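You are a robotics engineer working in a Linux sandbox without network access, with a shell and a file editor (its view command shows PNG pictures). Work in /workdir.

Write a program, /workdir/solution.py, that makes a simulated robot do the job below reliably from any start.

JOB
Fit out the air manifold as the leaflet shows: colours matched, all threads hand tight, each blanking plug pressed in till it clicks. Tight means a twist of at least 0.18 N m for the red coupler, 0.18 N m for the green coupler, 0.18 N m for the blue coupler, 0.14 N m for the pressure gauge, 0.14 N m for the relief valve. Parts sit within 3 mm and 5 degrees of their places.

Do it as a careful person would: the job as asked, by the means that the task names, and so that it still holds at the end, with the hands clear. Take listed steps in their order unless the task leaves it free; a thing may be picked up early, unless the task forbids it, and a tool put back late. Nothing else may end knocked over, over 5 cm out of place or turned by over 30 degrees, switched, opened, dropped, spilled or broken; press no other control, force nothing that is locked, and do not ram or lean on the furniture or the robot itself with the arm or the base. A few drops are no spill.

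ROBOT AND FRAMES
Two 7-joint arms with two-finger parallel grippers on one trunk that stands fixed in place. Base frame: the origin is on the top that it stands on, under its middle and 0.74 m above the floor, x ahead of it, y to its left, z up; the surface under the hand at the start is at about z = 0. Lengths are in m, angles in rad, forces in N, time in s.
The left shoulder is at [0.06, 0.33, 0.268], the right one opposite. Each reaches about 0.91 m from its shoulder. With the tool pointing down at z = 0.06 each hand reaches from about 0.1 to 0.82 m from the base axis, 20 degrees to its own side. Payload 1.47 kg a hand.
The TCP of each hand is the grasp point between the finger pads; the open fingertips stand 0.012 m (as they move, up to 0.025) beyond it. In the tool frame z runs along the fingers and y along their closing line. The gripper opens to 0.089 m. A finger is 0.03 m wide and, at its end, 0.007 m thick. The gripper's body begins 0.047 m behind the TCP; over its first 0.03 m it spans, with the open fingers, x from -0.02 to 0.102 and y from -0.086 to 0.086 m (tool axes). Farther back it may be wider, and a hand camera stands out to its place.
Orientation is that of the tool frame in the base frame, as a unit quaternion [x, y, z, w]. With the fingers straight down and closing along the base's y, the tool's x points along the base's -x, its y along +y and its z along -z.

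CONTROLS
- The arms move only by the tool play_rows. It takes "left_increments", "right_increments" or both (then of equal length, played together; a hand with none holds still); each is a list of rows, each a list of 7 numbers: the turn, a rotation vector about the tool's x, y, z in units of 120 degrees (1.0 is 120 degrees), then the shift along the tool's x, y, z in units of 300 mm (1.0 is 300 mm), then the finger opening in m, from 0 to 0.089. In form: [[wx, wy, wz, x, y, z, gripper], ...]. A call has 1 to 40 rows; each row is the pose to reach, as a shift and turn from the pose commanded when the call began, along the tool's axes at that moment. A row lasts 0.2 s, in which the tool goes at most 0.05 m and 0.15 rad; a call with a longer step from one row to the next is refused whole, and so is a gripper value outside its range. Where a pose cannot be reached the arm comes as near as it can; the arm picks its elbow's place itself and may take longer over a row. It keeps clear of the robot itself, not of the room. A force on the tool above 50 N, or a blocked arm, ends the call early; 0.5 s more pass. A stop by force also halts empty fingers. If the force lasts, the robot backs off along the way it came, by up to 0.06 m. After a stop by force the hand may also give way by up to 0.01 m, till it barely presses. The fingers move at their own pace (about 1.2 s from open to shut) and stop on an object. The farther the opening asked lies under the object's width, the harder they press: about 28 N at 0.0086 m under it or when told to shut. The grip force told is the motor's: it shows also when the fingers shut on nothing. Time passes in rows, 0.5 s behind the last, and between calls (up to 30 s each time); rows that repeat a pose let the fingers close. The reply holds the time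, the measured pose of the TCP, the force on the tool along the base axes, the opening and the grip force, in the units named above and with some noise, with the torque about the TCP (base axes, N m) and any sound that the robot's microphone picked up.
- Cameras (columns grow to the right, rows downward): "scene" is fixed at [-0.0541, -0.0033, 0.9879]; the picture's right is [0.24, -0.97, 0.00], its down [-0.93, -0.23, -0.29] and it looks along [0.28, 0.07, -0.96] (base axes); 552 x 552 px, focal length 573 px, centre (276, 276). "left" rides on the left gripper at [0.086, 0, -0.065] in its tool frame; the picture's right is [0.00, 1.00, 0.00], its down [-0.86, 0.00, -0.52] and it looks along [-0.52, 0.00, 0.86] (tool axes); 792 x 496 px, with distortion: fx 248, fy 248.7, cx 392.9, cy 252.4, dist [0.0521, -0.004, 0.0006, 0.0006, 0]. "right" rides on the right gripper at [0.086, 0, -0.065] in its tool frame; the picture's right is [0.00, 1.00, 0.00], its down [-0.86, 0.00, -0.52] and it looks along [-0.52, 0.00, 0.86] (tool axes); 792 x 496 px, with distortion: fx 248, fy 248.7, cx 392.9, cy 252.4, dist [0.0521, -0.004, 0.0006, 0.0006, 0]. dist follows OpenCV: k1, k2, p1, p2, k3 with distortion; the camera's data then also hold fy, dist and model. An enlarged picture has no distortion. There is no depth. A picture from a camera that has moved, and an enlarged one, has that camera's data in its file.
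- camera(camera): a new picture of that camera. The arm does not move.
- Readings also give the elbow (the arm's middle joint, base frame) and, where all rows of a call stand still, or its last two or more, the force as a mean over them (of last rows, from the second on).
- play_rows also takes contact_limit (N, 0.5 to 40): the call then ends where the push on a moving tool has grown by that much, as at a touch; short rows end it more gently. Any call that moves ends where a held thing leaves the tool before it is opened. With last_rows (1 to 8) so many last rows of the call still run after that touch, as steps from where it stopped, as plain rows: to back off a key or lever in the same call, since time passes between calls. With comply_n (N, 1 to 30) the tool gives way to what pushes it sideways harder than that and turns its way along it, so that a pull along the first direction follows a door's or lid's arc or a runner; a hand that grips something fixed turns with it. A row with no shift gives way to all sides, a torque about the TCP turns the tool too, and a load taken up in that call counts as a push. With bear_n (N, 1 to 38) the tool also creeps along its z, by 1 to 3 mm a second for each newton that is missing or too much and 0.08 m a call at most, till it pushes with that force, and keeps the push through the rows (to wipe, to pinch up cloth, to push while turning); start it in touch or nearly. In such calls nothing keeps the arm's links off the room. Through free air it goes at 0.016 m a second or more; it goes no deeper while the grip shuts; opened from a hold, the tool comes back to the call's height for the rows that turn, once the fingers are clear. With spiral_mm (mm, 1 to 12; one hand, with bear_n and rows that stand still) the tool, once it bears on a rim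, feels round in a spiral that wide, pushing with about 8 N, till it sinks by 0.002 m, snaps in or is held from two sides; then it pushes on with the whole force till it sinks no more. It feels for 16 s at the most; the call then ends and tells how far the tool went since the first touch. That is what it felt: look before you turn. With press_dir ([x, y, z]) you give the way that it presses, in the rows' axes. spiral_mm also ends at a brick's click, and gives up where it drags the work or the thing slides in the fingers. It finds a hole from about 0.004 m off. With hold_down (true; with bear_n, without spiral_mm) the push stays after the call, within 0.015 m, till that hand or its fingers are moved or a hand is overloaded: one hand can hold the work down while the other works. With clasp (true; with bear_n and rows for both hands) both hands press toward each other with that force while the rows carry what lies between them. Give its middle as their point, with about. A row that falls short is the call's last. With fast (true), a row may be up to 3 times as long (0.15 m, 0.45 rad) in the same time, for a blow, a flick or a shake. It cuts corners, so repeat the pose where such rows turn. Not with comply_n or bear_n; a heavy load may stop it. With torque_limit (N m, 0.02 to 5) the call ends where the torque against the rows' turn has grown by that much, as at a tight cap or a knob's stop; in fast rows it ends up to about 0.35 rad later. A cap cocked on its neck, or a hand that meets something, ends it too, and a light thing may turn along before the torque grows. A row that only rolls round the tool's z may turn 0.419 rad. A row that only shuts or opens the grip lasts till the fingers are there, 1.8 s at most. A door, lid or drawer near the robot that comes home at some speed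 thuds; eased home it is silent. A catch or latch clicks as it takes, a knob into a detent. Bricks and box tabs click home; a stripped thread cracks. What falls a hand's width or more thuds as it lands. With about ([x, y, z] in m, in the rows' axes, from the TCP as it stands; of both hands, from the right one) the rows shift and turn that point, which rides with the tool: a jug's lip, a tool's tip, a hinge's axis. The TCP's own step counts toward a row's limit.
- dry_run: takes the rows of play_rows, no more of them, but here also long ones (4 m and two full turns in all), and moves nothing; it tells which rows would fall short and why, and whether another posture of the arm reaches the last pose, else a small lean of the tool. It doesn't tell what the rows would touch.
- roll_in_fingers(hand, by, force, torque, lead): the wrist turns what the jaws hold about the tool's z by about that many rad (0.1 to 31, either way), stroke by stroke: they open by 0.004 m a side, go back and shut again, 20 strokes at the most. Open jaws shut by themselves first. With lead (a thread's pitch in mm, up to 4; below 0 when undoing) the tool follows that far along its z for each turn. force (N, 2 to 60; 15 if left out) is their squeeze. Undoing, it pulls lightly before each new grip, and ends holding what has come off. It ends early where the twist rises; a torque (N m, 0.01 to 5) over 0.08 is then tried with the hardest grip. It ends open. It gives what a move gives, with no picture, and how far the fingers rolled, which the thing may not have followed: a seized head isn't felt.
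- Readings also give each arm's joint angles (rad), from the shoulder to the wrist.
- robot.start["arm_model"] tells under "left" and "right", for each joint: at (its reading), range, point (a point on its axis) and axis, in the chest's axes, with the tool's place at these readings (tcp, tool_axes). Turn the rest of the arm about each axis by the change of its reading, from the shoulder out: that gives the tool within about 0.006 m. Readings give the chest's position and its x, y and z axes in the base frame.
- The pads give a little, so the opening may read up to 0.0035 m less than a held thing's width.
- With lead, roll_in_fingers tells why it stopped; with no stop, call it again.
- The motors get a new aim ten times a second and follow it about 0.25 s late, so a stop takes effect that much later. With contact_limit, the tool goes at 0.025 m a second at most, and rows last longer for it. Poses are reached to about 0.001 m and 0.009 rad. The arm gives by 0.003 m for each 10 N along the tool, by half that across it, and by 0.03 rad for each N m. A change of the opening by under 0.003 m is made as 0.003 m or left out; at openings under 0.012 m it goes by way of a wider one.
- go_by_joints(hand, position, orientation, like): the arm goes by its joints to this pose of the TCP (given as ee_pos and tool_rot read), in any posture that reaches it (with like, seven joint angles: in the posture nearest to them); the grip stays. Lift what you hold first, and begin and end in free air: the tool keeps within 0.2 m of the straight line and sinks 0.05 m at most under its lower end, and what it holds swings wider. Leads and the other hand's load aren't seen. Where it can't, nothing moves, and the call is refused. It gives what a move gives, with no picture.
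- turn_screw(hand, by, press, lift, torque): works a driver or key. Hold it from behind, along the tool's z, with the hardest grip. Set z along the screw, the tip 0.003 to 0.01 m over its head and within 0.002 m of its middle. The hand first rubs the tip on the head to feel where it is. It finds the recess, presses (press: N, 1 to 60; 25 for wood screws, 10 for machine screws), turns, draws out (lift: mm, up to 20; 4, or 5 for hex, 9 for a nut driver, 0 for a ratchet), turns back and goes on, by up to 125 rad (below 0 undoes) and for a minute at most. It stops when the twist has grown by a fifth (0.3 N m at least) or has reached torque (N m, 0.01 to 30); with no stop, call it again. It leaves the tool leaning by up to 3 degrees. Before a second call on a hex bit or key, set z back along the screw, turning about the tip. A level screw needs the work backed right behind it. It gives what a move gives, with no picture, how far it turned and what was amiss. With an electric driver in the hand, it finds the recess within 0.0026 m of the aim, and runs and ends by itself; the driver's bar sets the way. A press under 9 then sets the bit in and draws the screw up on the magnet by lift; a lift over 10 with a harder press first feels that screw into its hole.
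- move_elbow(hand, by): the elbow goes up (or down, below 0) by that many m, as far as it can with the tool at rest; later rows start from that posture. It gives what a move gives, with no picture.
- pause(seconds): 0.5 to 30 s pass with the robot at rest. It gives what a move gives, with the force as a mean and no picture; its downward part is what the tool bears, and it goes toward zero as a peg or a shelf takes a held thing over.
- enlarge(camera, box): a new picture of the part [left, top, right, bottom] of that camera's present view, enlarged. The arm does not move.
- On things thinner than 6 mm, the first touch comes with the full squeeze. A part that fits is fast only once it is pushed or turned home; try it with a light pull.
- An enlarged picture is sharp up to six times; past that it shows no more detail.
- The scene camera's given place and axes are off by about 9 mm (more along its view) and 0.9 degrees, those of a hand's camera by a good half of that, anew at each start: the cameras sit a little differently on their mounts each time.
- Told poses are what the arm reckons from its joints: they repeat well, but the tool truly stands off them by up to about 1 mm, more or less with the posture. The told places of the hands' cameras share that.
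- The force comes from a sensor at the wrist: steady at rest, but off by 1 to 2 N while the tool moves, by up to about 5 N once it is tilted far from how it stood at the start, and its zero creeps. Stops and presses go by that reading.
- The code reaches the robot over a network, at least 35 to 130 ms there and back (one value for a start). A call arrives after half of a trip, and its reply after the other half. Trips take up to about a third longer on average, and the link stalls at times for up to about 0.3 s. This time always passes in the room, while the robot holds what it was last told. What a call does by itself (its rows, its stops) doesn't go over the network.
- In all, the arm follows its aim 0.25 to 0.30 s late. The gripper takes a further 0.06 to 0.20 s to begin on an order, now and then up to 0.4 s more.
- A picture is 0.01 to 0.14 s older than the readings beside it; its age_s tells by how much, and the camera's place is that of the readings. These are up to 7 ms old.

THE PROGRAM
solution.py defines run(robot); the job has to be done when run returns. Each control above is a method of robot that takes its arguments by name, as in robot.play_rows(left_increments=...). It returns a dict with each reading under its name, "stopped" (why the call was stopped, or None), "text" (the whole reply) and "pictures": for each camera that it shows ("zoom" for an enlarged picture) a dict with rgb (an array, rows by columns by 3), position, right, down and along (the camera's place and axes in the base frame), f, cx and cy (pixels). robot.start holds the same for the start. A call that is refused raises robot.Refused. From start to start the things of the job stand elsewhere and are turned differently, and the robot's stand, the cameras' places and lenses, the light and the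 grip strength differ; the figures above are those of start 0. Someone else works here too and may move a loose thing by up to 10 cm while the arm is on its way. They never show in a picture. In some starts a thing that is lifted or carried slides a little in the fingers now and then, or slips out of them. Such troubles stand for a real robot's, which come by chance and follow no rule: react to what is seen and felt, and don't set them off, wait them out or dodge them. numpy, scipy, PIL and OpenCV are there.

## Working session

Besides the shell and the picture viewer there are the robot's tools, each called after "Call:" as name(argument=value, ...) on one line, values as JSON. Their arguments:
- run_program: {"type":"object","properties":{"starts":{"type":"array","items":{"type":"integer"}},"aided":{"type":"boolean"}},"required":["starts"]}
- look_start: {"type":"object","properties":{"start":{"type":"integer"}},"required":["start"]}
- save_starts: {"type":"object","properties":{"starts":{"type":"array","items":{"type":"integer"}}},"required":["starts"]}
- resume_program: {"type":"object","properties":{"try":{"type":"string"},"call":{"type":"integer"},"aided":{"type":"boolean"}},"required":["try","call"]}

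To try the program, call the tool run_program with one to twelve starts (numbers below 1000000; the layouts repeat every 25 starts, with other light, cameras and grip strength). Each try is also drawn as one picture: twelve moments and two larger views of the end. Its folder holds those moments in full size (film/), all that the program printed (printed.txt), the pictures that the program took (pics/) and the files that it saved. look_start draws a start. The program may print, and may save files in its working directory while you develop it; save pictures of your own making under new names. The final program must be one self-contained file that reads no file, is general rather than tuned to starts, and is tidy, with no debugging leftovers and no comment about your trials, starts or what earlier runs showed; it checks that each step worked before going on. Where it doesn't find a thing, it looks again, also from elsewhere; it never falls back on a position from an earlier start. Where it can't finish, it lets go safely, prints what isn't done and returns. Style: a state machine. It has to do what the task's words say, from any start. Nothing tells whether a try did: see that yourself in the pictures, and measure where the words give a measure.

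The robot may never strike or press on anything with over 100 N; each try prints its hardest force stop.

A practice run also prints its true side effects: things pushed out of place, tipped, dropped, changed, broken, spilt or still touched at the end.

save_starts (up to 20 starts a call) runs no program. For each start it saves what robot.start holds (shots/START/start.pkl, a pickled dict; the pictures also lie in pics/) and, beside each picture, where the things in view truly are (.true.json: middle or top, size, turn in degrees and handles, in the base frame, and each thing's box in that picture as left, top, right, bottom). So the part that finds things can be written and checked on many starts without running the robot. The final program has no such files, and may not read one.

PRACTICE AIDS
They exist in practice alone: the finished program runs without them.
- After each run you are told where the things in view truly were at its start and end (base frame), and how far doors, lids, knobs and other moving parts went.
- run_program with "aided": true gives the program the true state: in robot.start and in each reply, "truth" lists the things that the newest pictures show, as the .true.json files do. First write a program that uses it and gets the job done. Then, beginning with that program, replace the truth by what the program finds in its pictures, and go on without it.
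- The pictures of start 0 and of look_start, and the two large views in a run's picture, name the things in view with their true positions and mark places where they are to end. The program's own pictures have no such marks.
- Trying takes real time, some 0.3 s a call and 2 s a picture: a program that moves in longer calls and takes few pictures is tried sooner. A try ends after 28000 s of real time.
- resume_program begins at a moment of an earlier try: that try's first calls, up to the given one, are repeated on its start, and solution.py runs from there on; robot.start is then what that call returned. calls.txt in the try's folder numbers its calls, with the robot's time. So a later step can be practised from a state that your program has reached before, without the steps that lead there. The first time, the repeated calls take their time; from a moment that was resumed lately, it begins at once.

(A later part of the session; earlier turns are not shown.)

```bash
cd /workdir; cat src/40_plan.py src/50_arm.py src/55_calib.py
```

```text
# ---------------------------------------------------------------- postures and routes

TRAVEL_HEIGHT, LOOKOUT_HEIGHT = 0.195, 0.34
SELF_GAP = 0.023
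LEANS = (0.0, -0.13, -0.24, -0.33)
ALL_YAWS = np.arange(-np.pi, np.pi, np.pi / 15)


def ball_gaps(centres, radii, others, other_radii):
    """For each posture, the least gap between its balls and the other balls."""
    others = np.broadcast_to(others, centres.shape[:1] + others.shape[-2:])
    squares = ((centres ** 2).sum(-1)[:, :, None] + (others ** 2).sum(-1)[:, None]
               - 2 * centres @ others.transpose(0, 2, 1))
    return (np.sqrt(np.maximum(squares, 0)) - radii[:, None] - other_radii).min((1, 2))


def is_flipped(joints):
    """Close to its own foot an arm only reaches down with the wrist turned over."""
    return np.abs(joints[..., 4]) > np.pi / 2


@dataclass
class Station:
    """A way to bring one hand down to a point: the tool's turn, and its places and postures from the top down."""
    side: str
    cost: float
    yaw: float
    lean: float
    places: np.ndarray
    postures: np.ndarray

    @property
    def axes(self):
        return tool_down(self.yaw, self.lean)

    @property
    def flipped(self):
        return bool(is_flipped(self.postures[0]))


class Planner:
    """Chooses postures and routes that keep clear of the robot itself and of what was seen."""

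    def __init__(self, chains, bench):
        self.chains, self.bench = chains, bench

    def gaps(self, side, joints, opening, skip=None):
        """How much room each posture has to spare, the other arm's moving links aside."""
        chain = self.chains[side]
        other = self.chains[SIDES[side == "left"]]
        balls, radii, links = chain.balls(joints, opening), chain.radii, chain.links
        moving, outer, inner = links >= 2, links >= 5, links <= 2
        column = ARM_BALLS[(ARM_BALLS[:, 0] <= 1) & (ARM_BALLS[:, 2] == 0), 1:]
        fixed = np.vstack([MAST_BALLS, np.vstack([column, SHOULDER_SWEEP]) + np.r_[other.foot, 0]])
        low = balls[..., 2] - radii
        gaps = [ball_gaps(balls[:, outer], radii[outer], balls[:, inner], radii[inner]) - SELF_GAP,
                ball_gaps(balls[:, moving], radii[moving], fixed[:, :3], fixed[:, 3]) - SELF_GAP,
                low[:, (links >= 3) & (links < 7)].min(1) - 0.05,
                low[:, links == 7][:, :-FINGER_BALLS].min(1) - 0.008,
                (self.bench.room_to_wall(balls) - radii).min(1)]
        things = self.bench.obstacles(skip)
        if len(things):
            gaps.append(ball_gaps(balls[:, outer], radii[outer], things[:, :3], things[:, 3]) - 0.001)
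        return np.min(gaps, axis=0)

    def room_to_leaflet(self, side, joints, opening):
        chain = self.chains[side]
        return (self.bench.room_to_leaflet(chain.balls(joints, opening)) - chain.radii).min(1)

    def slack(self, side, joints):
        limits = self.chains[side].limits
        return np.minimum(joints - limits[:, 0], limits[:, 1] - joints)

    def seeds(self, side, position):
        chain = self.chains[side]
        turn = chain.mirror[1] * azimuth(position - chain.foot)
        plain = [[turn + s, -0.5, -s, 2.5, -s / 2, 1.1, 0] for s in (0, -0.6, 0.6)]
        flipped = [[turn + s, -0.5, -0.8 * s, 2.7, 2.7, -0.9, 0] for s in (0.6, 1.0, 1.4)]
        return np.array(plain + flipped)

    def postures(self, side, position, turns):
        """Postures for each of the tool's turns, and the index of the turn that each serves."""
        chain = self.chains[side]
        seeds = self.seeds(side, position)
        index = np.repeat(np.arange(len(turns)), len(seeds))
        joints, axes = np.tile(seeds, (len(turns), 1)), turns[index]
        rolled = np.einsum("nji,nj->ni", chain.pose(joints)[1], axes[:, :, 0])
        joints[:, 6] = chain.mirror[1] * azimuth(rolled)
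        joints, solved = chain.solve(position, axes, joints)
        joints[:, 6] = wrap(joints[:, 6])
        solved &= ~is_flipped(joints) | ((joints[:, 4] > 0) & (joints[:, 5] < 0))
        solved &= is_flipped(joints) | (joints[:, 5] > 0)
        return joints[solved], index[solved]

    def clear_of_shoulders(self, point, room):
        """The point, moved out level until it lies that far from both shoulders and the mast."""
        for foot in [chain.foot for chain in self.chains.values()] + [np.zeros(3)]:
            away = at_height(point, 0) - foot
            point = point + unit(away) * max(0.0, room - norm(away))
        return point

    def stations(self, side, point, opening, now, lean=0.0, beyond=0.0, roll=0.0, yaws=ALL_YAWS):
        """All ways to bring a spot that lies beyond the TCP down to the point, the best first."""
        chain = self.chains[side]
        turns = np.array([tool_down(yaw, lean) for yaw in yaws])
        top = self.clear_of_shoulders(at_height(point, max(point[2], TRAVEL_HEIGHT)), 0.165)
        joints, index = self.postures(side, top, turns)
        if not len(joints):
            return []
        goal = point - beyond * turns[index, :, 2]
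        over = goal + np.clip(top[2] - goal[:, 2:], 0, 0.05) * UP
        places = np.stack([np.broadcast_to(top, goal.shape), (top + over) / 2, over, goal], 1)
        postures, fits = [joints], np.ones(len(joints), bool)
        for k in (1, 2, 3):
            joints, solved = chain.solve(places[:, k], turns[index], joints, rounds=8)
            postures.append(joints)
            fits &= solved
        postures += [joints + turn * np.eye(7)[6] for turn in (-roll, -roll / 2, roll / 2, roll) if turn]
        postures = np.stack(postures, 1)
        flat = postures.reshape(-1, 7)
        gaps = self.gaps(side, flat, opening, point).reshape(len(postures), -1).min(1)
        room = self.room_to_leaflet(side, flat, opening).reshape(len(postures), -1).min(1)
        slack = self.slack(side, postures).min(1)
        fits &= (gaps > 0) & (slack.min(1) > 0.04)
        cost = (3 * np.maximum(0, 1 - gaps / 0.02) ** 2 + 25 * np.maximum(0, 0.02 - room)
                + 2 * (np.maximum(0, 1 - slack / [.4, .4, .4, .2, .2, .3, .5]) ** 2).sum(1)
                + 0.3 * np.abs(postures[:, 0, 2]) + 0.04 * np.abs(postures[:, 0] - now).sum(1)
                + 12 * abs(lean) + 3 * is_flipped(joints) + 3 * (is_flipped(joints) != is_flipped(now))
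                + 4 * max(0, norm(at_height(point, 0) - chain.foot) - 0.45))
        return [Station(side, cost[k], yaws[index[k]], lean, places[k], postures[k])
                for k in np.argsort(cost) if fits[k]]

    def leg(self, start, goal):
        return np.linspace(start, goal, 2 + int(np.abs(goal - start).max() / 0.1))

    def route(self, side, start, goal, opening, other_balls, loaded=False):
        """Postures to pass on the way from start to goal, or None."""
        chain = self.chains[side]
        ends = np.array([start, goal])
        least_gap = min(0.004, self.gaps(side, ends, opening).min() - 0.002)
        least_room = min(0.02, self.room_to_leaflet(side, ends, opening).min() - 0.005)
        apart = ball_gaps(chain.balls(ends, opening), chain.radii, *other_balls)
        if apart[1] < SELF_GAP:
            return None
        least_apart = min(0.04, apart.min() - 0.002)
        positions, axes = chain.pose(ends)
        floor = min(positions[:, 2].min(), TRAVEL_HEIGHT) - 0.012
        upright = min(0.9, -axes[:, 2, 2].max() - 0.02) if loaded else -0.5

        def is_free(a, b):
            joints = self.leg(a, b)
            positions, axes = chain.pose(joints)
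            return (positions[:, 2].min() > floor and -axes[:, 2, 2].max() > upright
                    and self.room_to_leaflet(side, joints, opening).min() >= least_room
                    and ball_gaps(chain.balls(joints, opening), chain.radii, *other_balls).min() >= least_apart
                    and self.gaps(side, joints, opening).min() >= least_gap)

        if is_free(start, goal):
            return [goal]
        vias = self.vias(side, {bool(flip) for flip in is_flipped(ends)})
        vias = np.vstack([np.c_[vias[:, :6], np.full(len(vias), roll)]
                          for roll in (start[6], ends[:, 6].mean(), goal[6])])
        vias = vias[(self.gaps(side, vias, opening) > 0.01) & (self.room_to_leaflet(side, vias, opening) > least_room)]
        out, back = norm(vias - start), norm(vias - goal)
        leaves = [k for k in np.argsort(out)[:60] if is_free(start, vias[k])]
        arrives = [k for k in np.argsort(back)[:60] if is_free(vias[k], goal)]
        pairs = sorted(product(leaves, arrives),
                       key=lambda p: out[p[0]] + norm(vias[p[0]] - vias[p[1]]) + back[p[1]] + (p[0] != p[1]))
        for a, b in pairs[:400]:
            if a == b or is_free(vias[a], vias[b]):
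                return [vias[a], goal] if a == b else [vias[a], vias[b], goal]
        return None

    def vias(self, side, flips):
        """Roomy postures all round the arm's foot, with the tool pointing down."""
        chain = self.chains[side]
        ring = []
        for flip, reach, height in product(sorted(flips), (0.22, 0.3), (0.22, 0.32, 0.4)):
            position = chain.foot + [reach, 0, height]
            seed = self.seeds(side, position)[3 * flip]
            joints, solved = chain.solve(position, tool_down(np.pi * flip), seed)
            ring += [joints[0] + turn * np.eye(7)[0] for turn in np.arange(-2.0, 2.01, 0.33) if solved[0]]
        ring = np.array(ring)
        return ring[self.slack(side, ring)[:, :6].min(1) > 0.03]

    def parking(self, side, now, opening, avoid):
        """High postures that leave room for the balls to avoid, the best first."""
        chain = self.chains[side]
        vias = self.vias(side, {bool(is_flipped(now))})
        vias = np.vstack([np.c_[vias[:, :6], np.full(len(vias), roll)] for roll in (now[6], 0)])
        positions = chain.pose(vias)[0]
        vias = vias[(positions[:, 2] > 0.3) & (positions[:, 0] > chain.foot[0])]
        vias = vias[(self.gaps(side, vias, opening) > 0.01) & (self.room_to_leaflet(side, vias, opening) > 0.02)]
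        outer = chain.links >= 2
        apart = ball_gaps(chain.balls(vias, opening)[:, outer], chain.radii[outer], *avoid)
        return vias[np.argsort(norm(vias - now) - 30 * np.minimum(apart, 0.14))]


# ---------------------------------------------------------------- moving an arm

WIDE_OPEN = 0.089
FINGERTIP = 0.0247
SIDEWAYS_GIVE = 0.00015
ROW_TURN, ROW_SHIFT = np.radians(120), 0.3


class Arm:
    """One arm with its hand and camera; readings is shared by both arms."""

    def __init__(self, robot, side, readings):
        self.robot, self.side, self.readings = robot, side, readings
        self.chain = Chain(robot.start, side)
        self.opening = min(WIDE_OPEN, round(self.width, 3))
        place, axes = View(robot.start["pictures"][side]).told
        tool = Rotation.from_quat(robot.start[side + "_tool_rot"]).as_matrix()
        self.camera_place, self.camera_axes = (place - robot.start[side + "_ee_pos"]) @ tool, tool.T @ axes
        self.mount = np.zeros(6)
        self.sounds = []
        self.aim = self.position, self.axes

    @property
    def position(self):
        return np.array(self.readings[self.side + "_ee_pos"])

    @property
    def axes(self):
        return Rotation.from_quat(self.readings[self.side + "_tool_rot"]).as_matrix()

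    @property
    def joints(self):
        return np.array(self.readings[self.side + "_joint angles"])

    @property
    def width(self):
        return self.readings[self.side + "_grip_width"]

    @property
    def force(self):
        return np.array(self.readings[self.side + "_force"])

    def balls(self):
        return self.chain.balls(self.joints, self.opening)[0], self.chain.radii

    def command(self, name, **arguments):
        try:
            reply = getattr(self.robot, name)(**arguments)
        except self.robot.Refused as refusal:
            raise Setback(f"{name} was refused: {refusal}") from None
        self.sounds += [line for line in reply["text"].splitlines() if line.startswith("heard")]
        self.readings.update({key: value for key, value in reply.items() if key.startswith(SIDES)})
        return reply

    def aim_here(self):
        """Rows start from the commanded pose; after a stop or a touch that is the tool's own."""
        self.aim = self.position, self.axes

    def play(self, rows, **limits):
        reply = self.command("play_rows", **{self.side + "_increments": rows}, **limits)
        here, frame = self.aim
        self.aim = (here + frame @ rows[-1][3:6] * ROW_SHIFT,
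                    frame @ Rotation.from_rotvec(np.array(rows[-1][:3]) * ROW_TURN).as_matrix())
        if reply["stopped"] or "bear_n" in limits:
            self.aim_here()
        return reply

    def rows_along(self, points, axes=None, pace=0.03):
        """Rows that pass the points in turn; the tool takes its new axes on the first stretch."""
        here, frame = self.aim
        turn = np.zeros(3) if axes is None else Rotation.from_matrix(frame.T @ axes).as_rotvec()
        rows, shift, turned = [], np.zeros(3), np.zeros(3)
        for point in points:
            goal = (point - here) @ frame
            count = int(max(norm(goal - shift) / pace, norm(turn - turned) / 0.13)) + 1
            for share in np.arange(1, count + 1) / count:
                rows.append([*((turned + share * (turn - turned)) / ROW_TURN).tolist(),
                             *((shift + share * (goal - shift)) / ROW_SHIFT).tolist(), float(self.opening)])
            shift, turned = goal, turn
        return rows

    def still(self, count=1):
        return [[0, 0, 0, 0, 0, 0, float(self.opening)]] * count

    def can_reach(self, points, axes=None):
        rows = self.rows_along(points, axes, pace=0.02)
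        return "fall short" not in self.command("dry_run", **{self.side + "_increments": rows})["text"]

    def glide(self, *points, axes=None, pace=0.03, **limits):
        """Moves through free air and comes to rest; anything that stops the move is a setback."""
        for remaining in (points, points[-1:]):
            rows = self.rows_along(remaining, axes, pace)
            reply = self.play(rows + rows[-1:] * 2, **limits)
            if reply["stopped"]:
                raise Setback(f"the {self.side} hand was stopped: {reply['stopped']}")
            if norm(self.position - points[-1]) < 0.0015:
                return
            self.aim_here()
        if norm(self.position - points[-1]) > 0.004:
            raise Setback(f"the {self.side} hand does not reach its goal")

    def feel_along(self, point, force, pace=0.002):
        """Moves slowly toward the point; tells whether it met this force on the way."""
        rows = self.rows_along([point], pace=max(pace, norm(point - self.aim[0]) / 36))
        return bool(self.play(rows + rows[-1:] * 2, contact_limit=force)["stopped"])

    def bear(self, force):
        """Pushes along the tool with this force, and eases what the last push has built up sideways."""
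        ease = (self.force @ self.axes * [1, 1, 0] * SIDEWAYS_GIVE / ROW_SHIFT).tolist()
        self.play([[0, 0, 0, *ease, float(self.opening)]] * 8, bear_n=force)

    def back_off(self, distance):
        """Draws the tool back along its fingers, whatever it was last told."""
        rows = self.rows_along([self.aim[0] - distance * self.aim[1][:, 2]], pace=0.008)
        self.play(rows + rows[-1:] * 2)
        self.aim_here()

    def grip(self, opening):
        self.opening = opening
        return self.play(self.still())

    def swing(self, goal, stride=1.0):
        """Goes to a posture by the joints, in pieces short enough to keep to the planned line."""
        start = self.joints
        count = int(np.abs((goal - start) * [1, 1, 1, 1, 1, 1.4, 0.3]).max() / stride) + 1
        for joints in np.linspace(start, goal, count + 1)[1:]:
            (position,), (axes,) = self.chain.pose(joints)
            try:
                reply = self.command("go_by_joints", hand=self.side, position=position.tolist(), like=joints.tolist(),
                                     orientation=Rotation.from_matrix(axes).as_quat().tolist())
            except Setback:
                if stride < 0.2:
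                    raise
                self.swing(joints, stride / 3)
                continue
            self.aim = position, axes
            if reply["stopped"]:
                self.aim_here()
                raise Setback(f"the {self.side} arm was stopped on its way: {reply['stopped']}")

    def look(self):
        return View(self.command("camera", camera=self.side)["pictures"][self.side], self.mount)

    def expected_view(self, *pose):
        """The camera's place and lens at a pose of the tool, or at its present one, without a new picture."""
        position, axes = pose or (self.position, self.axes)
        right, down, along = (axes @ self.camera_axes).T
        return View(dict(self.robot.start["pictures"][self.side], right=right, down=down, along=along,
                         position=position + axes @ self.camera_place), self.mount)

    def tool_in(self, view):
        """The tool's place and axes at the moment of a picture."""
        axes = view.told[1] @ self.camera_axes.T
        return view.told[0] - axes @ self.camera_place, axes

    def look_closely(self, point, radius):
        """An enlarged picture of the ball of this radius round the point, or None if out of view."""
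        view = self.expected_view()
        if not view.sees(point, margin=12):
            return None
        reach = np.abs(view.project(point + radius * np.vstack([view.axes.T[:2], -view.axes.T[:2]]))
                       - view.project(point)).max(0)
        half = view.size / 2 * np.clip((2 * reach / view.size).max(), 1 / 6, 0.5)
        middle = np.clip(view.project(point), half, view.size - half)
        box = np.round(np.r_[middle - half, middle + half]).astype(int).tolist()
        return View(self.command("enlarge", camera=self.side, box=box)["pictures"]["zoom"], self.mount)


def fit_mount(sightings, manifold):
    """Finds the camera's mount and the manifold's place from studs seen in many poses."""
    def manifold_at(values):
        return Manifold(at_height(values[6:8], 0), heading(values[8]))

    def misfits(values):
        errors = []
        for view, port, pixel in sightings:
            view.set_mount(values[:6])
            stud = manifold_at(values).stud(port)
            errors.append((view.on_plane(pixel, stud[2]) - stud)[:2])
        return np.array(errors)

    guess = np.r_[np.zeros(6), manifold.middle[:2], azimuth(manifold.along)]
    doubt = np.r_[[0.004] * 3, [0.006] * 3, 0.015, 0.015, 0.05]
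    values = least_squares(lambda v: np.r_[misfits(v).ravel() / 0.0002, (v - guess) / doubt], guess,
                           loss="soft_l1", x_scale=doubt).x
    return values[:6], manifold_at(values), np.median(norm(misfits(values)))
```

```bash
cd /workdir; cat src/60_job.py
```

```text
# ---------------------------------------------------------------- the job

class State(Enum):
    ORIENT = auto()
    CALIBRATE = auto()
    SURVEY = auto()
    CHOOSE = auto()
    SEARCH = auto()
    GRASP = auto()
    CARRY = auto()
    SEAT = auto()
    TIGHTEN = auto()
    PRESS = auto()
    CHECK = auto()
    RECOVER = auto()
    FINISH = auto()
    END = auto()


class Job:
    """The state machine; each state is a method that gives the next state."""

    def __init__(self, robot):
        self.robot = robot
        readings = dict(robot.start)
        self.arms = {side: Arm(robot, side, readings) for side in SIDES}
        self.bench = Bench()
        self.planner = Planner({side: arm.chain for side, arm in self.arms.items()}, self.bench)
        self.steps = ([Step(RING, colour) for colour in COLOURS] + [Step(COUPLER, colour) for colour in COLOURS]
                      + [Step(GAUGE, "gauge"), Step(VALVE, "valve")] + [Step(PLUG, colour) for colour in COLOURS])
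        self.step = self.part = self.arm = self.pick = self.place = None
        self.last_seen = None

    def run(self):
        state = State.ORIENT
        while state is not State.END:
            try:
                state = getattr(self, state.name.lower())()
            except Setback as setback:
                print(f"{self.step or state.name.lower()}: {setback}")
                state = State.RECOVER

    # ------------------------------------------------------------ getting about

    def other(self, arm):
        return self.arms[SIDES[arm.side == "left"]]

    def best_station(self, point, opening=WIDE_OPEN, **options):
        stations = [station for side, arm in self.arms.items()
                    for station in self.planner.stations(side, point, opening, arm.joints, **options)[:1]]
        return min(stations, key=lambda station: station.cost, default=None)

    def follow_route(self, arm, goal, loaded=False):
        route = self.planner.route(arm.side, arm.joints, goal, arm.opening, self.other(arm).balls(), loaded)
        for joints in route or ():
            arm.swing(joints)
        return route is not None

    def make_way(self, arm, *stations, gap=0.06):
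        """Parks the other arm if it stands in the way of these stations."""
        idle = self.other(arm)
        tops = [arm.joints] + [station.postures[0] for station in stations]
        postures = np.vstack([self.planner.leg(*pair) for pair in zip(tops, tops[1:])]
                             + [station.postures for station in stations])
        balls = arm.chain.balls(postures, WIDE_OPEN)[:, arm.chain.links >= 3].reshape(-1, 3)
        radii = np.tile(arm.chain.radii[arm.chain.links >= 3], len(postures))
        centres, own = (values[idle.chain.links >= 3] for values in idle.balls())
        if ball_gaps(centres[None], own, balls, radii)[0] < gap:
            for joints in self.planner.parking(idle.side, idle.joints, idle.opening, (balls, radii))[:4]:
                if self.follow_route(idle, joints):
                    break

    def travel(self, station, loaded=False):
        """Brings the station's arm to its top, and gives that arm."""
        arm = self.arms[station.side]
        for gap in (0.06, 0.14):
            self.make_way(arm, station, gap=gap)
            if self.follow_route(arm, station.postures[0], loaded):
                return arm
        raise Setback(f"no free way for the {arm.side} arm")

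    def rise(self, arm):
        """Takes a hand straight up out of the work and on to travelling height."""
        here = arm.aim[0]
        if here[2] < TRAVEL_HEIGHT - 0.005:
            top = self.planner.clear_of_shoulders(at_height(here, TRAVEL_HEIGHT), 0.165)
            arm.glide(at_height(here, min(here[2] + 0.055, TRAVEL_HEIGHT)), top, pace=0.02)

    # ------------------------------------------------------------ looking

    def look_out_over(self, point, cells=()):
        """Brings a hand high over the point, turned so that it sees most cells; gives its arm or None."""
        point = self.planner.clear_of_shoulders(at_height(point, LOOKOUT_HEIGHT), 0.24)

        def cost(station):
            view = self.arms[station.side].expected_view(point, station.axes)
            return station.cost - 0.7 * sum(overlooks(view, cell) for cell in cells)

        stations = [station for side, arm in self.arms.items()
                    for station in self.planner.stations(side, point, WIDE_OPEN, arm.joints)[:25]]
        if not stations:
            return None
        arm = self.travel(min(stations, key=cost))
        if arm.opening < WIDE_OPEN:
            arm.grip(WIDE_OPEN)
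        return arm

    def scan(self, middle, count):
        """Notes the parts in a square of count by count cells round the middle."""
        offsets = (np.arange(count) - (count - 1) / 2) * CELL
        cells = [at_height(middle + [x, y, 0], 0.03) for x, y in product(offsets, offsets)]
        while cells:
            group = [cell for cell in cells if norm(cell - cells[0]) < 3 * CELL]
            arm = self.look_out_over(np.mean(group, axis=0), cells)
            seen = [bool(arm) and overlooks(arm.expected_view(), cell) for cell in cells]
            for cell in compress(cells, seen):
                for part in find_parts(arm.look_closely(cell, 0.75 * CELL), cell, 0.52 * CELL):
                    if not self.bench.manifold.covers(part.top):
                        self.bench.note(part)
            cells = list(compress(cells, np.logical_not(seen))) if any(seen) else cells[1:]

    def sight(self, arm, rims, near, reach):
        return find_rims(arm.look_closely(near, reach + rims[0][0] + 0.008), rims, near, reach)

    # ------------------------------------------------------------ states

    def orient(self):
        """Finds the manifold."""
        for arm in self.arms.values():
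            arm.glide(at_height(arm.position, max(arm.position[2], LOOKOUT_HEIGHT)))
        for picture in self.robot.start["pictures"].values():
            self.bench.manifold = self.bench.manifold or find_manifold(View(picture))
        spots = [np.array([0.27, y, 0]) for y in (0.15, -0.15, 0.4, -0.4)]
        for spot in ([self.bench.manifold.middle] if self.bench.manifold else []) + spots:
            arm = self.look_out_over(spot)
            manifold = arm and find_manifold(arm.look())
            if manifold:
                self.bench.manifold = manifold
                return State.CALIBRATE
        return State.CALIBRATE if self.bench.manifold else State.FINISH

    def calibrate(self):
        """Finds how each hand's camera sits on its mount, from the bare studs."""
        for arm in self.arms.values():
            manifold = self.bench.manifold
            spots = [at_height(manifold.stud(port) + depth * manifold.back, 0.11)
                     for port, depth in product(PORTS, (0, 0.05))]
            spots.sort(key=lambda spot: abs(norm(at_height(spot, 0) - arm.chain.foot) - 0.32))
            stations = [station for spot in spots[:6] for station in
                        self.planner.stations(arm.side, spot, arm.opening, arm.joints, roll=1.2)[:1]]
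            station = min(stations, key=lambda station: station.cost)
            self.travel(station)
            spot = station.places[-1]
            ports = sorted(PORTS, key=lambda port: norm(manifold.stud(port) - spot))[:3]
            aside = 0.06 * unit(at_height(spot, 0) - arm.chain.foot)
            sightings, reach = [], 0.028
            for place, turn in ((spot + 0.07 * UP, 0), (spot + 0.07 * UP, -1.1), (spot, -1.1), (spot, 0), (spot, 1.1),
                                (spot + aside + 0.04 * UP, 0)):
                arm.glide(place, axes=tool_down(station.yaw + turn))
                for port in ports:
                    stud = self.bench.manifold.stud(port)
                    view = arm.look_closely(stud, reach + 0.008)
                    seen = find_rims(view, STUD_RIMS, stud, reach)
                    if seen is not None:
                        sightings.append((view, port, view.project(seen)))
                if len(sightings) >= 2:
                    arm.mount, self.bench.manifold, misfit = fit_mount(sightings, manifold)
                    reach = 0.014
            self.rise(arm)
        return State.SURVEY

    def survey(self):
        """Looks over the table at both ends of the manifold, where the boards lie."""
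        manifold = self.bench.manifold
        for along in (0.3, -0.29):
            self.scan(manifold.middle + along * manifold.along + 0.06 * manifold.back, 3)
        return State.CHOOSE

    def choose(self):
        """Takes the next step of the leaflet, and picks the part, the arm and its stations."""
        self.step = step = next((step for step in self.steps if not step.done), None)
        if step is None:
            return State.FINISH
        parts = self.bench.parts_for(step)
        if not parts:
            return State.SEARCH
        parts = [max(parts, key=lambda part: part.top @ self.bench.manifold.along)]
        kind, opening = step.kind, step.kind.width + 0.018
        target = at_height(self.bench.manifold.stud(step.port), kind.seated)
        plans = []
        for lean in LEANS:
            for side, arm in self.arms.items():
                places = self.planner.stations(side, target, opening, arm.joints, lean, kind.beyond,
                                               roll=0.5 if kind.twist and not lean else 0)
                for part in parts if places else ():
                    picks = self.planner.stations(side, part.top, opening, arm.joints, lean, kind.beyond)
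                    plans += [(pick.cost + place.cost + 0.1 * norm(pick.postures[0] - place.postures[0]), part, pick, place)
                              for pick, place in product(picks, places) if pick.flipped == place.flipped]
        if not plans:
            raise Setback("no arm reaches both the part and its port")
        _, self.part, self.pick, self.place = min(plans, key=lambda plan: plan[0])
        return State.GRASP

    def search(self):
        """Looks for a part that is not where it was seen."""
        self.step.setbacks += 1
        if self.step.setbacks > 2:
            return State.FINISH
        if self.last_seen is None:
            return State.SURVEY
        self.scan(self.last_seen, 2)
        self.last_seen = None
        return State.CHOOSE

    def grasp(self):
        """Comes down over the part, looks at it closely and takes it."""
        kind, station = self.step.kind, self.pick
        self.arm = arm = self.arms[station.side]
        self.make_way(arm, self.pick, self.place)
        arm.grip(kind.width + 0.018)
        self.travel(station)
        top = self.sight(arm, kind.rims, self.part.top, 0.012)
        if top is not None:
            arm.glide(top - kind.beyond * station.axes[:, 2] + (0.04 - min(kind.beyond, 0.01)) * UP, axes=station.axes)
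            top = self.sight(arm, kind.rims, top, 0.005)
        if top is None:
            self.last_seen = self.part.top
            self.bench.forget(self.part)
            print("MOVED")
            self.rise(arm)
            return State.SEARCH
        goal = top - kind.beyond * station.axes[:, 2]
        arm.glide(at_height(goal, arm.aim[0][2] - 0.004))
        if arm.feel_along(goal, 5, pace=0.004):
            raise Setback("the fingers met something on the way down")
        arm.grip(kind.width - (0.003 if kind is RING else 0.011))
        if abs(arm.width - kind.width) > 0.004:
            raise Setback("the fingers did not close on the part")
        self.bench.forget(self.part)
        self.in_hand()
        arm.glide(goal + 0.02 * UP, pace=0.005)
        self.rise(arm)
        return State.CARRY

    def in_hand(self):
        """Where the held part's top lies, from the TCP along the base axes."""
        arm, kind = self.arm, self.step.kind
        near = arm.position + kind.beyond * arm.axes[:, 2]
        view = arm.look_closely(near - kind.length / 2 * UP, 0.036)
        return kind.beyond * arm.axes[:, 2]

    def carry(self):
        """Brings the part over its port and sights the port once more."""
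        kind, arm, station = self.step.kind, self.arm, self.place
        self.travel(station, loaded=True)
        rims, height = (COUPLER.rims, COUPLER.fitted) if kind is PLUG else (STUD_RIMS, STUD_TOPS[self.step.port])
        mouth = at_height(self.bench.manifold.stud(self.step.port), height)
        arm.glide(mouth + (kind.length + 0.025) * UP - kind.beyond * station.axes[:, 2], axes=station.axes)
        seen = self.sight(arm, rims, mouth, 0.004)
        self.mouth = mouth if seen is None else seen
        self.offset = self.in_hand()
        return State.SEAT

    def seat(self):
        """Lowers the part onto its stud or into its coupler, feeling for the way in."""
        kind, arm = self.step.kind, self.arm
        goal = at_height(self.mouth, kind.seated) - self.offset
        arm.glide(self.mouth + (kind.length + 0.004) * UP - self.offset, pace=0.01)
        arm.feel_along(goal - 0.003 * UP, 7)
        if arm.position[2] > goal[2] + 0.0018:
            reply = arm.play(arm.still(10), bear_n=10, spiral_mm=5, press_dir=(-UP @ arm.aim[1]).tolist())
            if arm.position[2] > goal[2] + (0.006 if "sank" in reply["text"] else 0.0018):
                raise Setback("the part does not go down on its port")
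        arm.sounds.clear()
        arm.grip(kind.width + 0.012)
        self.bench.port_tops[self.step.port] = max(kind.seated, self.mouth[2])
        return State.TIGHTEN if kind.twist else State.PRESS if kind is PLUG else State.CHECK

    def tighten(self):
        """Rolls the seated part down its thread until the twist is reached."""
        kind, arm = self.step.kind, self.arm
        arm.glide(at_height(self.mouth, kind.seated + kind.beyond), axes=tool_down(self.place.yaw))
        for _ in range(5):
            reply = arm.command("roll_in_fingers", hand=arm.side, by=31, lead=THREAD_PITCH_MM, torque=kind.twist)
            arm.aim_here()
            if "twist" in reply["text"]:
                return State.CHECK
            if reply["stopped"]:
                raise Setback(f"the turning was stopped: {reply['stopped']}")
        raise Setback("the thread does not come tight")

    def press(self):
        """Pushes the plug home with the closed fingertips."""
        arm = self.arm
        top = at_height(self.mouth, PLUG.seated + FINGERTIP)
        arm.glide(top + 0.008 * UP, axes=tool_down(self.place.yaw))
        arm.grip(0.0)
        arm.feel_along(top - 0.004 * UP, 4)
        for force in (20, 26, 32, 38, 38):
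            arm.bear(force)
            if arm.sounds:
                break
        arm.back_off(0.025)
        if not arm.sounds:
            raise Setback("the plug does not click")
        return State.CHECK

    def check(self):
        """Looks whether the part stands at its fitted height on its port."""
        kind, arm = self.step.kind, self.arm
        top = at_height(self.mouth, kind.fitted)
        arm.glide(at_height(arm.aim[0], top[2] + 0.05))
        if arm.opening < 0.03:
            arm.grip(0.04)
        view = arm.look_closely(top, 0.018 + kind.width / 2)
        seen = find_rims(view, kind.rims[::-1] if kind is RING else kind.rims, top, 0.008, 0.4)
        self.rise(arm)
        if seen is None:
            raise Setback("the part is not seen on its port")
        ray = unit(seen - view.position)
        proud = ray[2] * ((top - seen)[:2] @ ray[:2]) / (ray[:2] @ ray[:2])
        if abs(proud) > 0.0025:
            raise Setback("the part does not stand at its height")
        self.step.done = True
        return State.CHOOSE

    def recover(self):
        if self.arm:
            self.robot.pause(seconds=2)
            self.arm.look()
            self.robot.camera(camera="scene")
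        return State.FINISH

    def finish(self):
        """Takes the hands clear and tells what is not done."""
        for step in self.steps:
            if not step.done:
                print(f"not done: {step}")
        return State.END


def run(robot):
    Job(robot).run()
```

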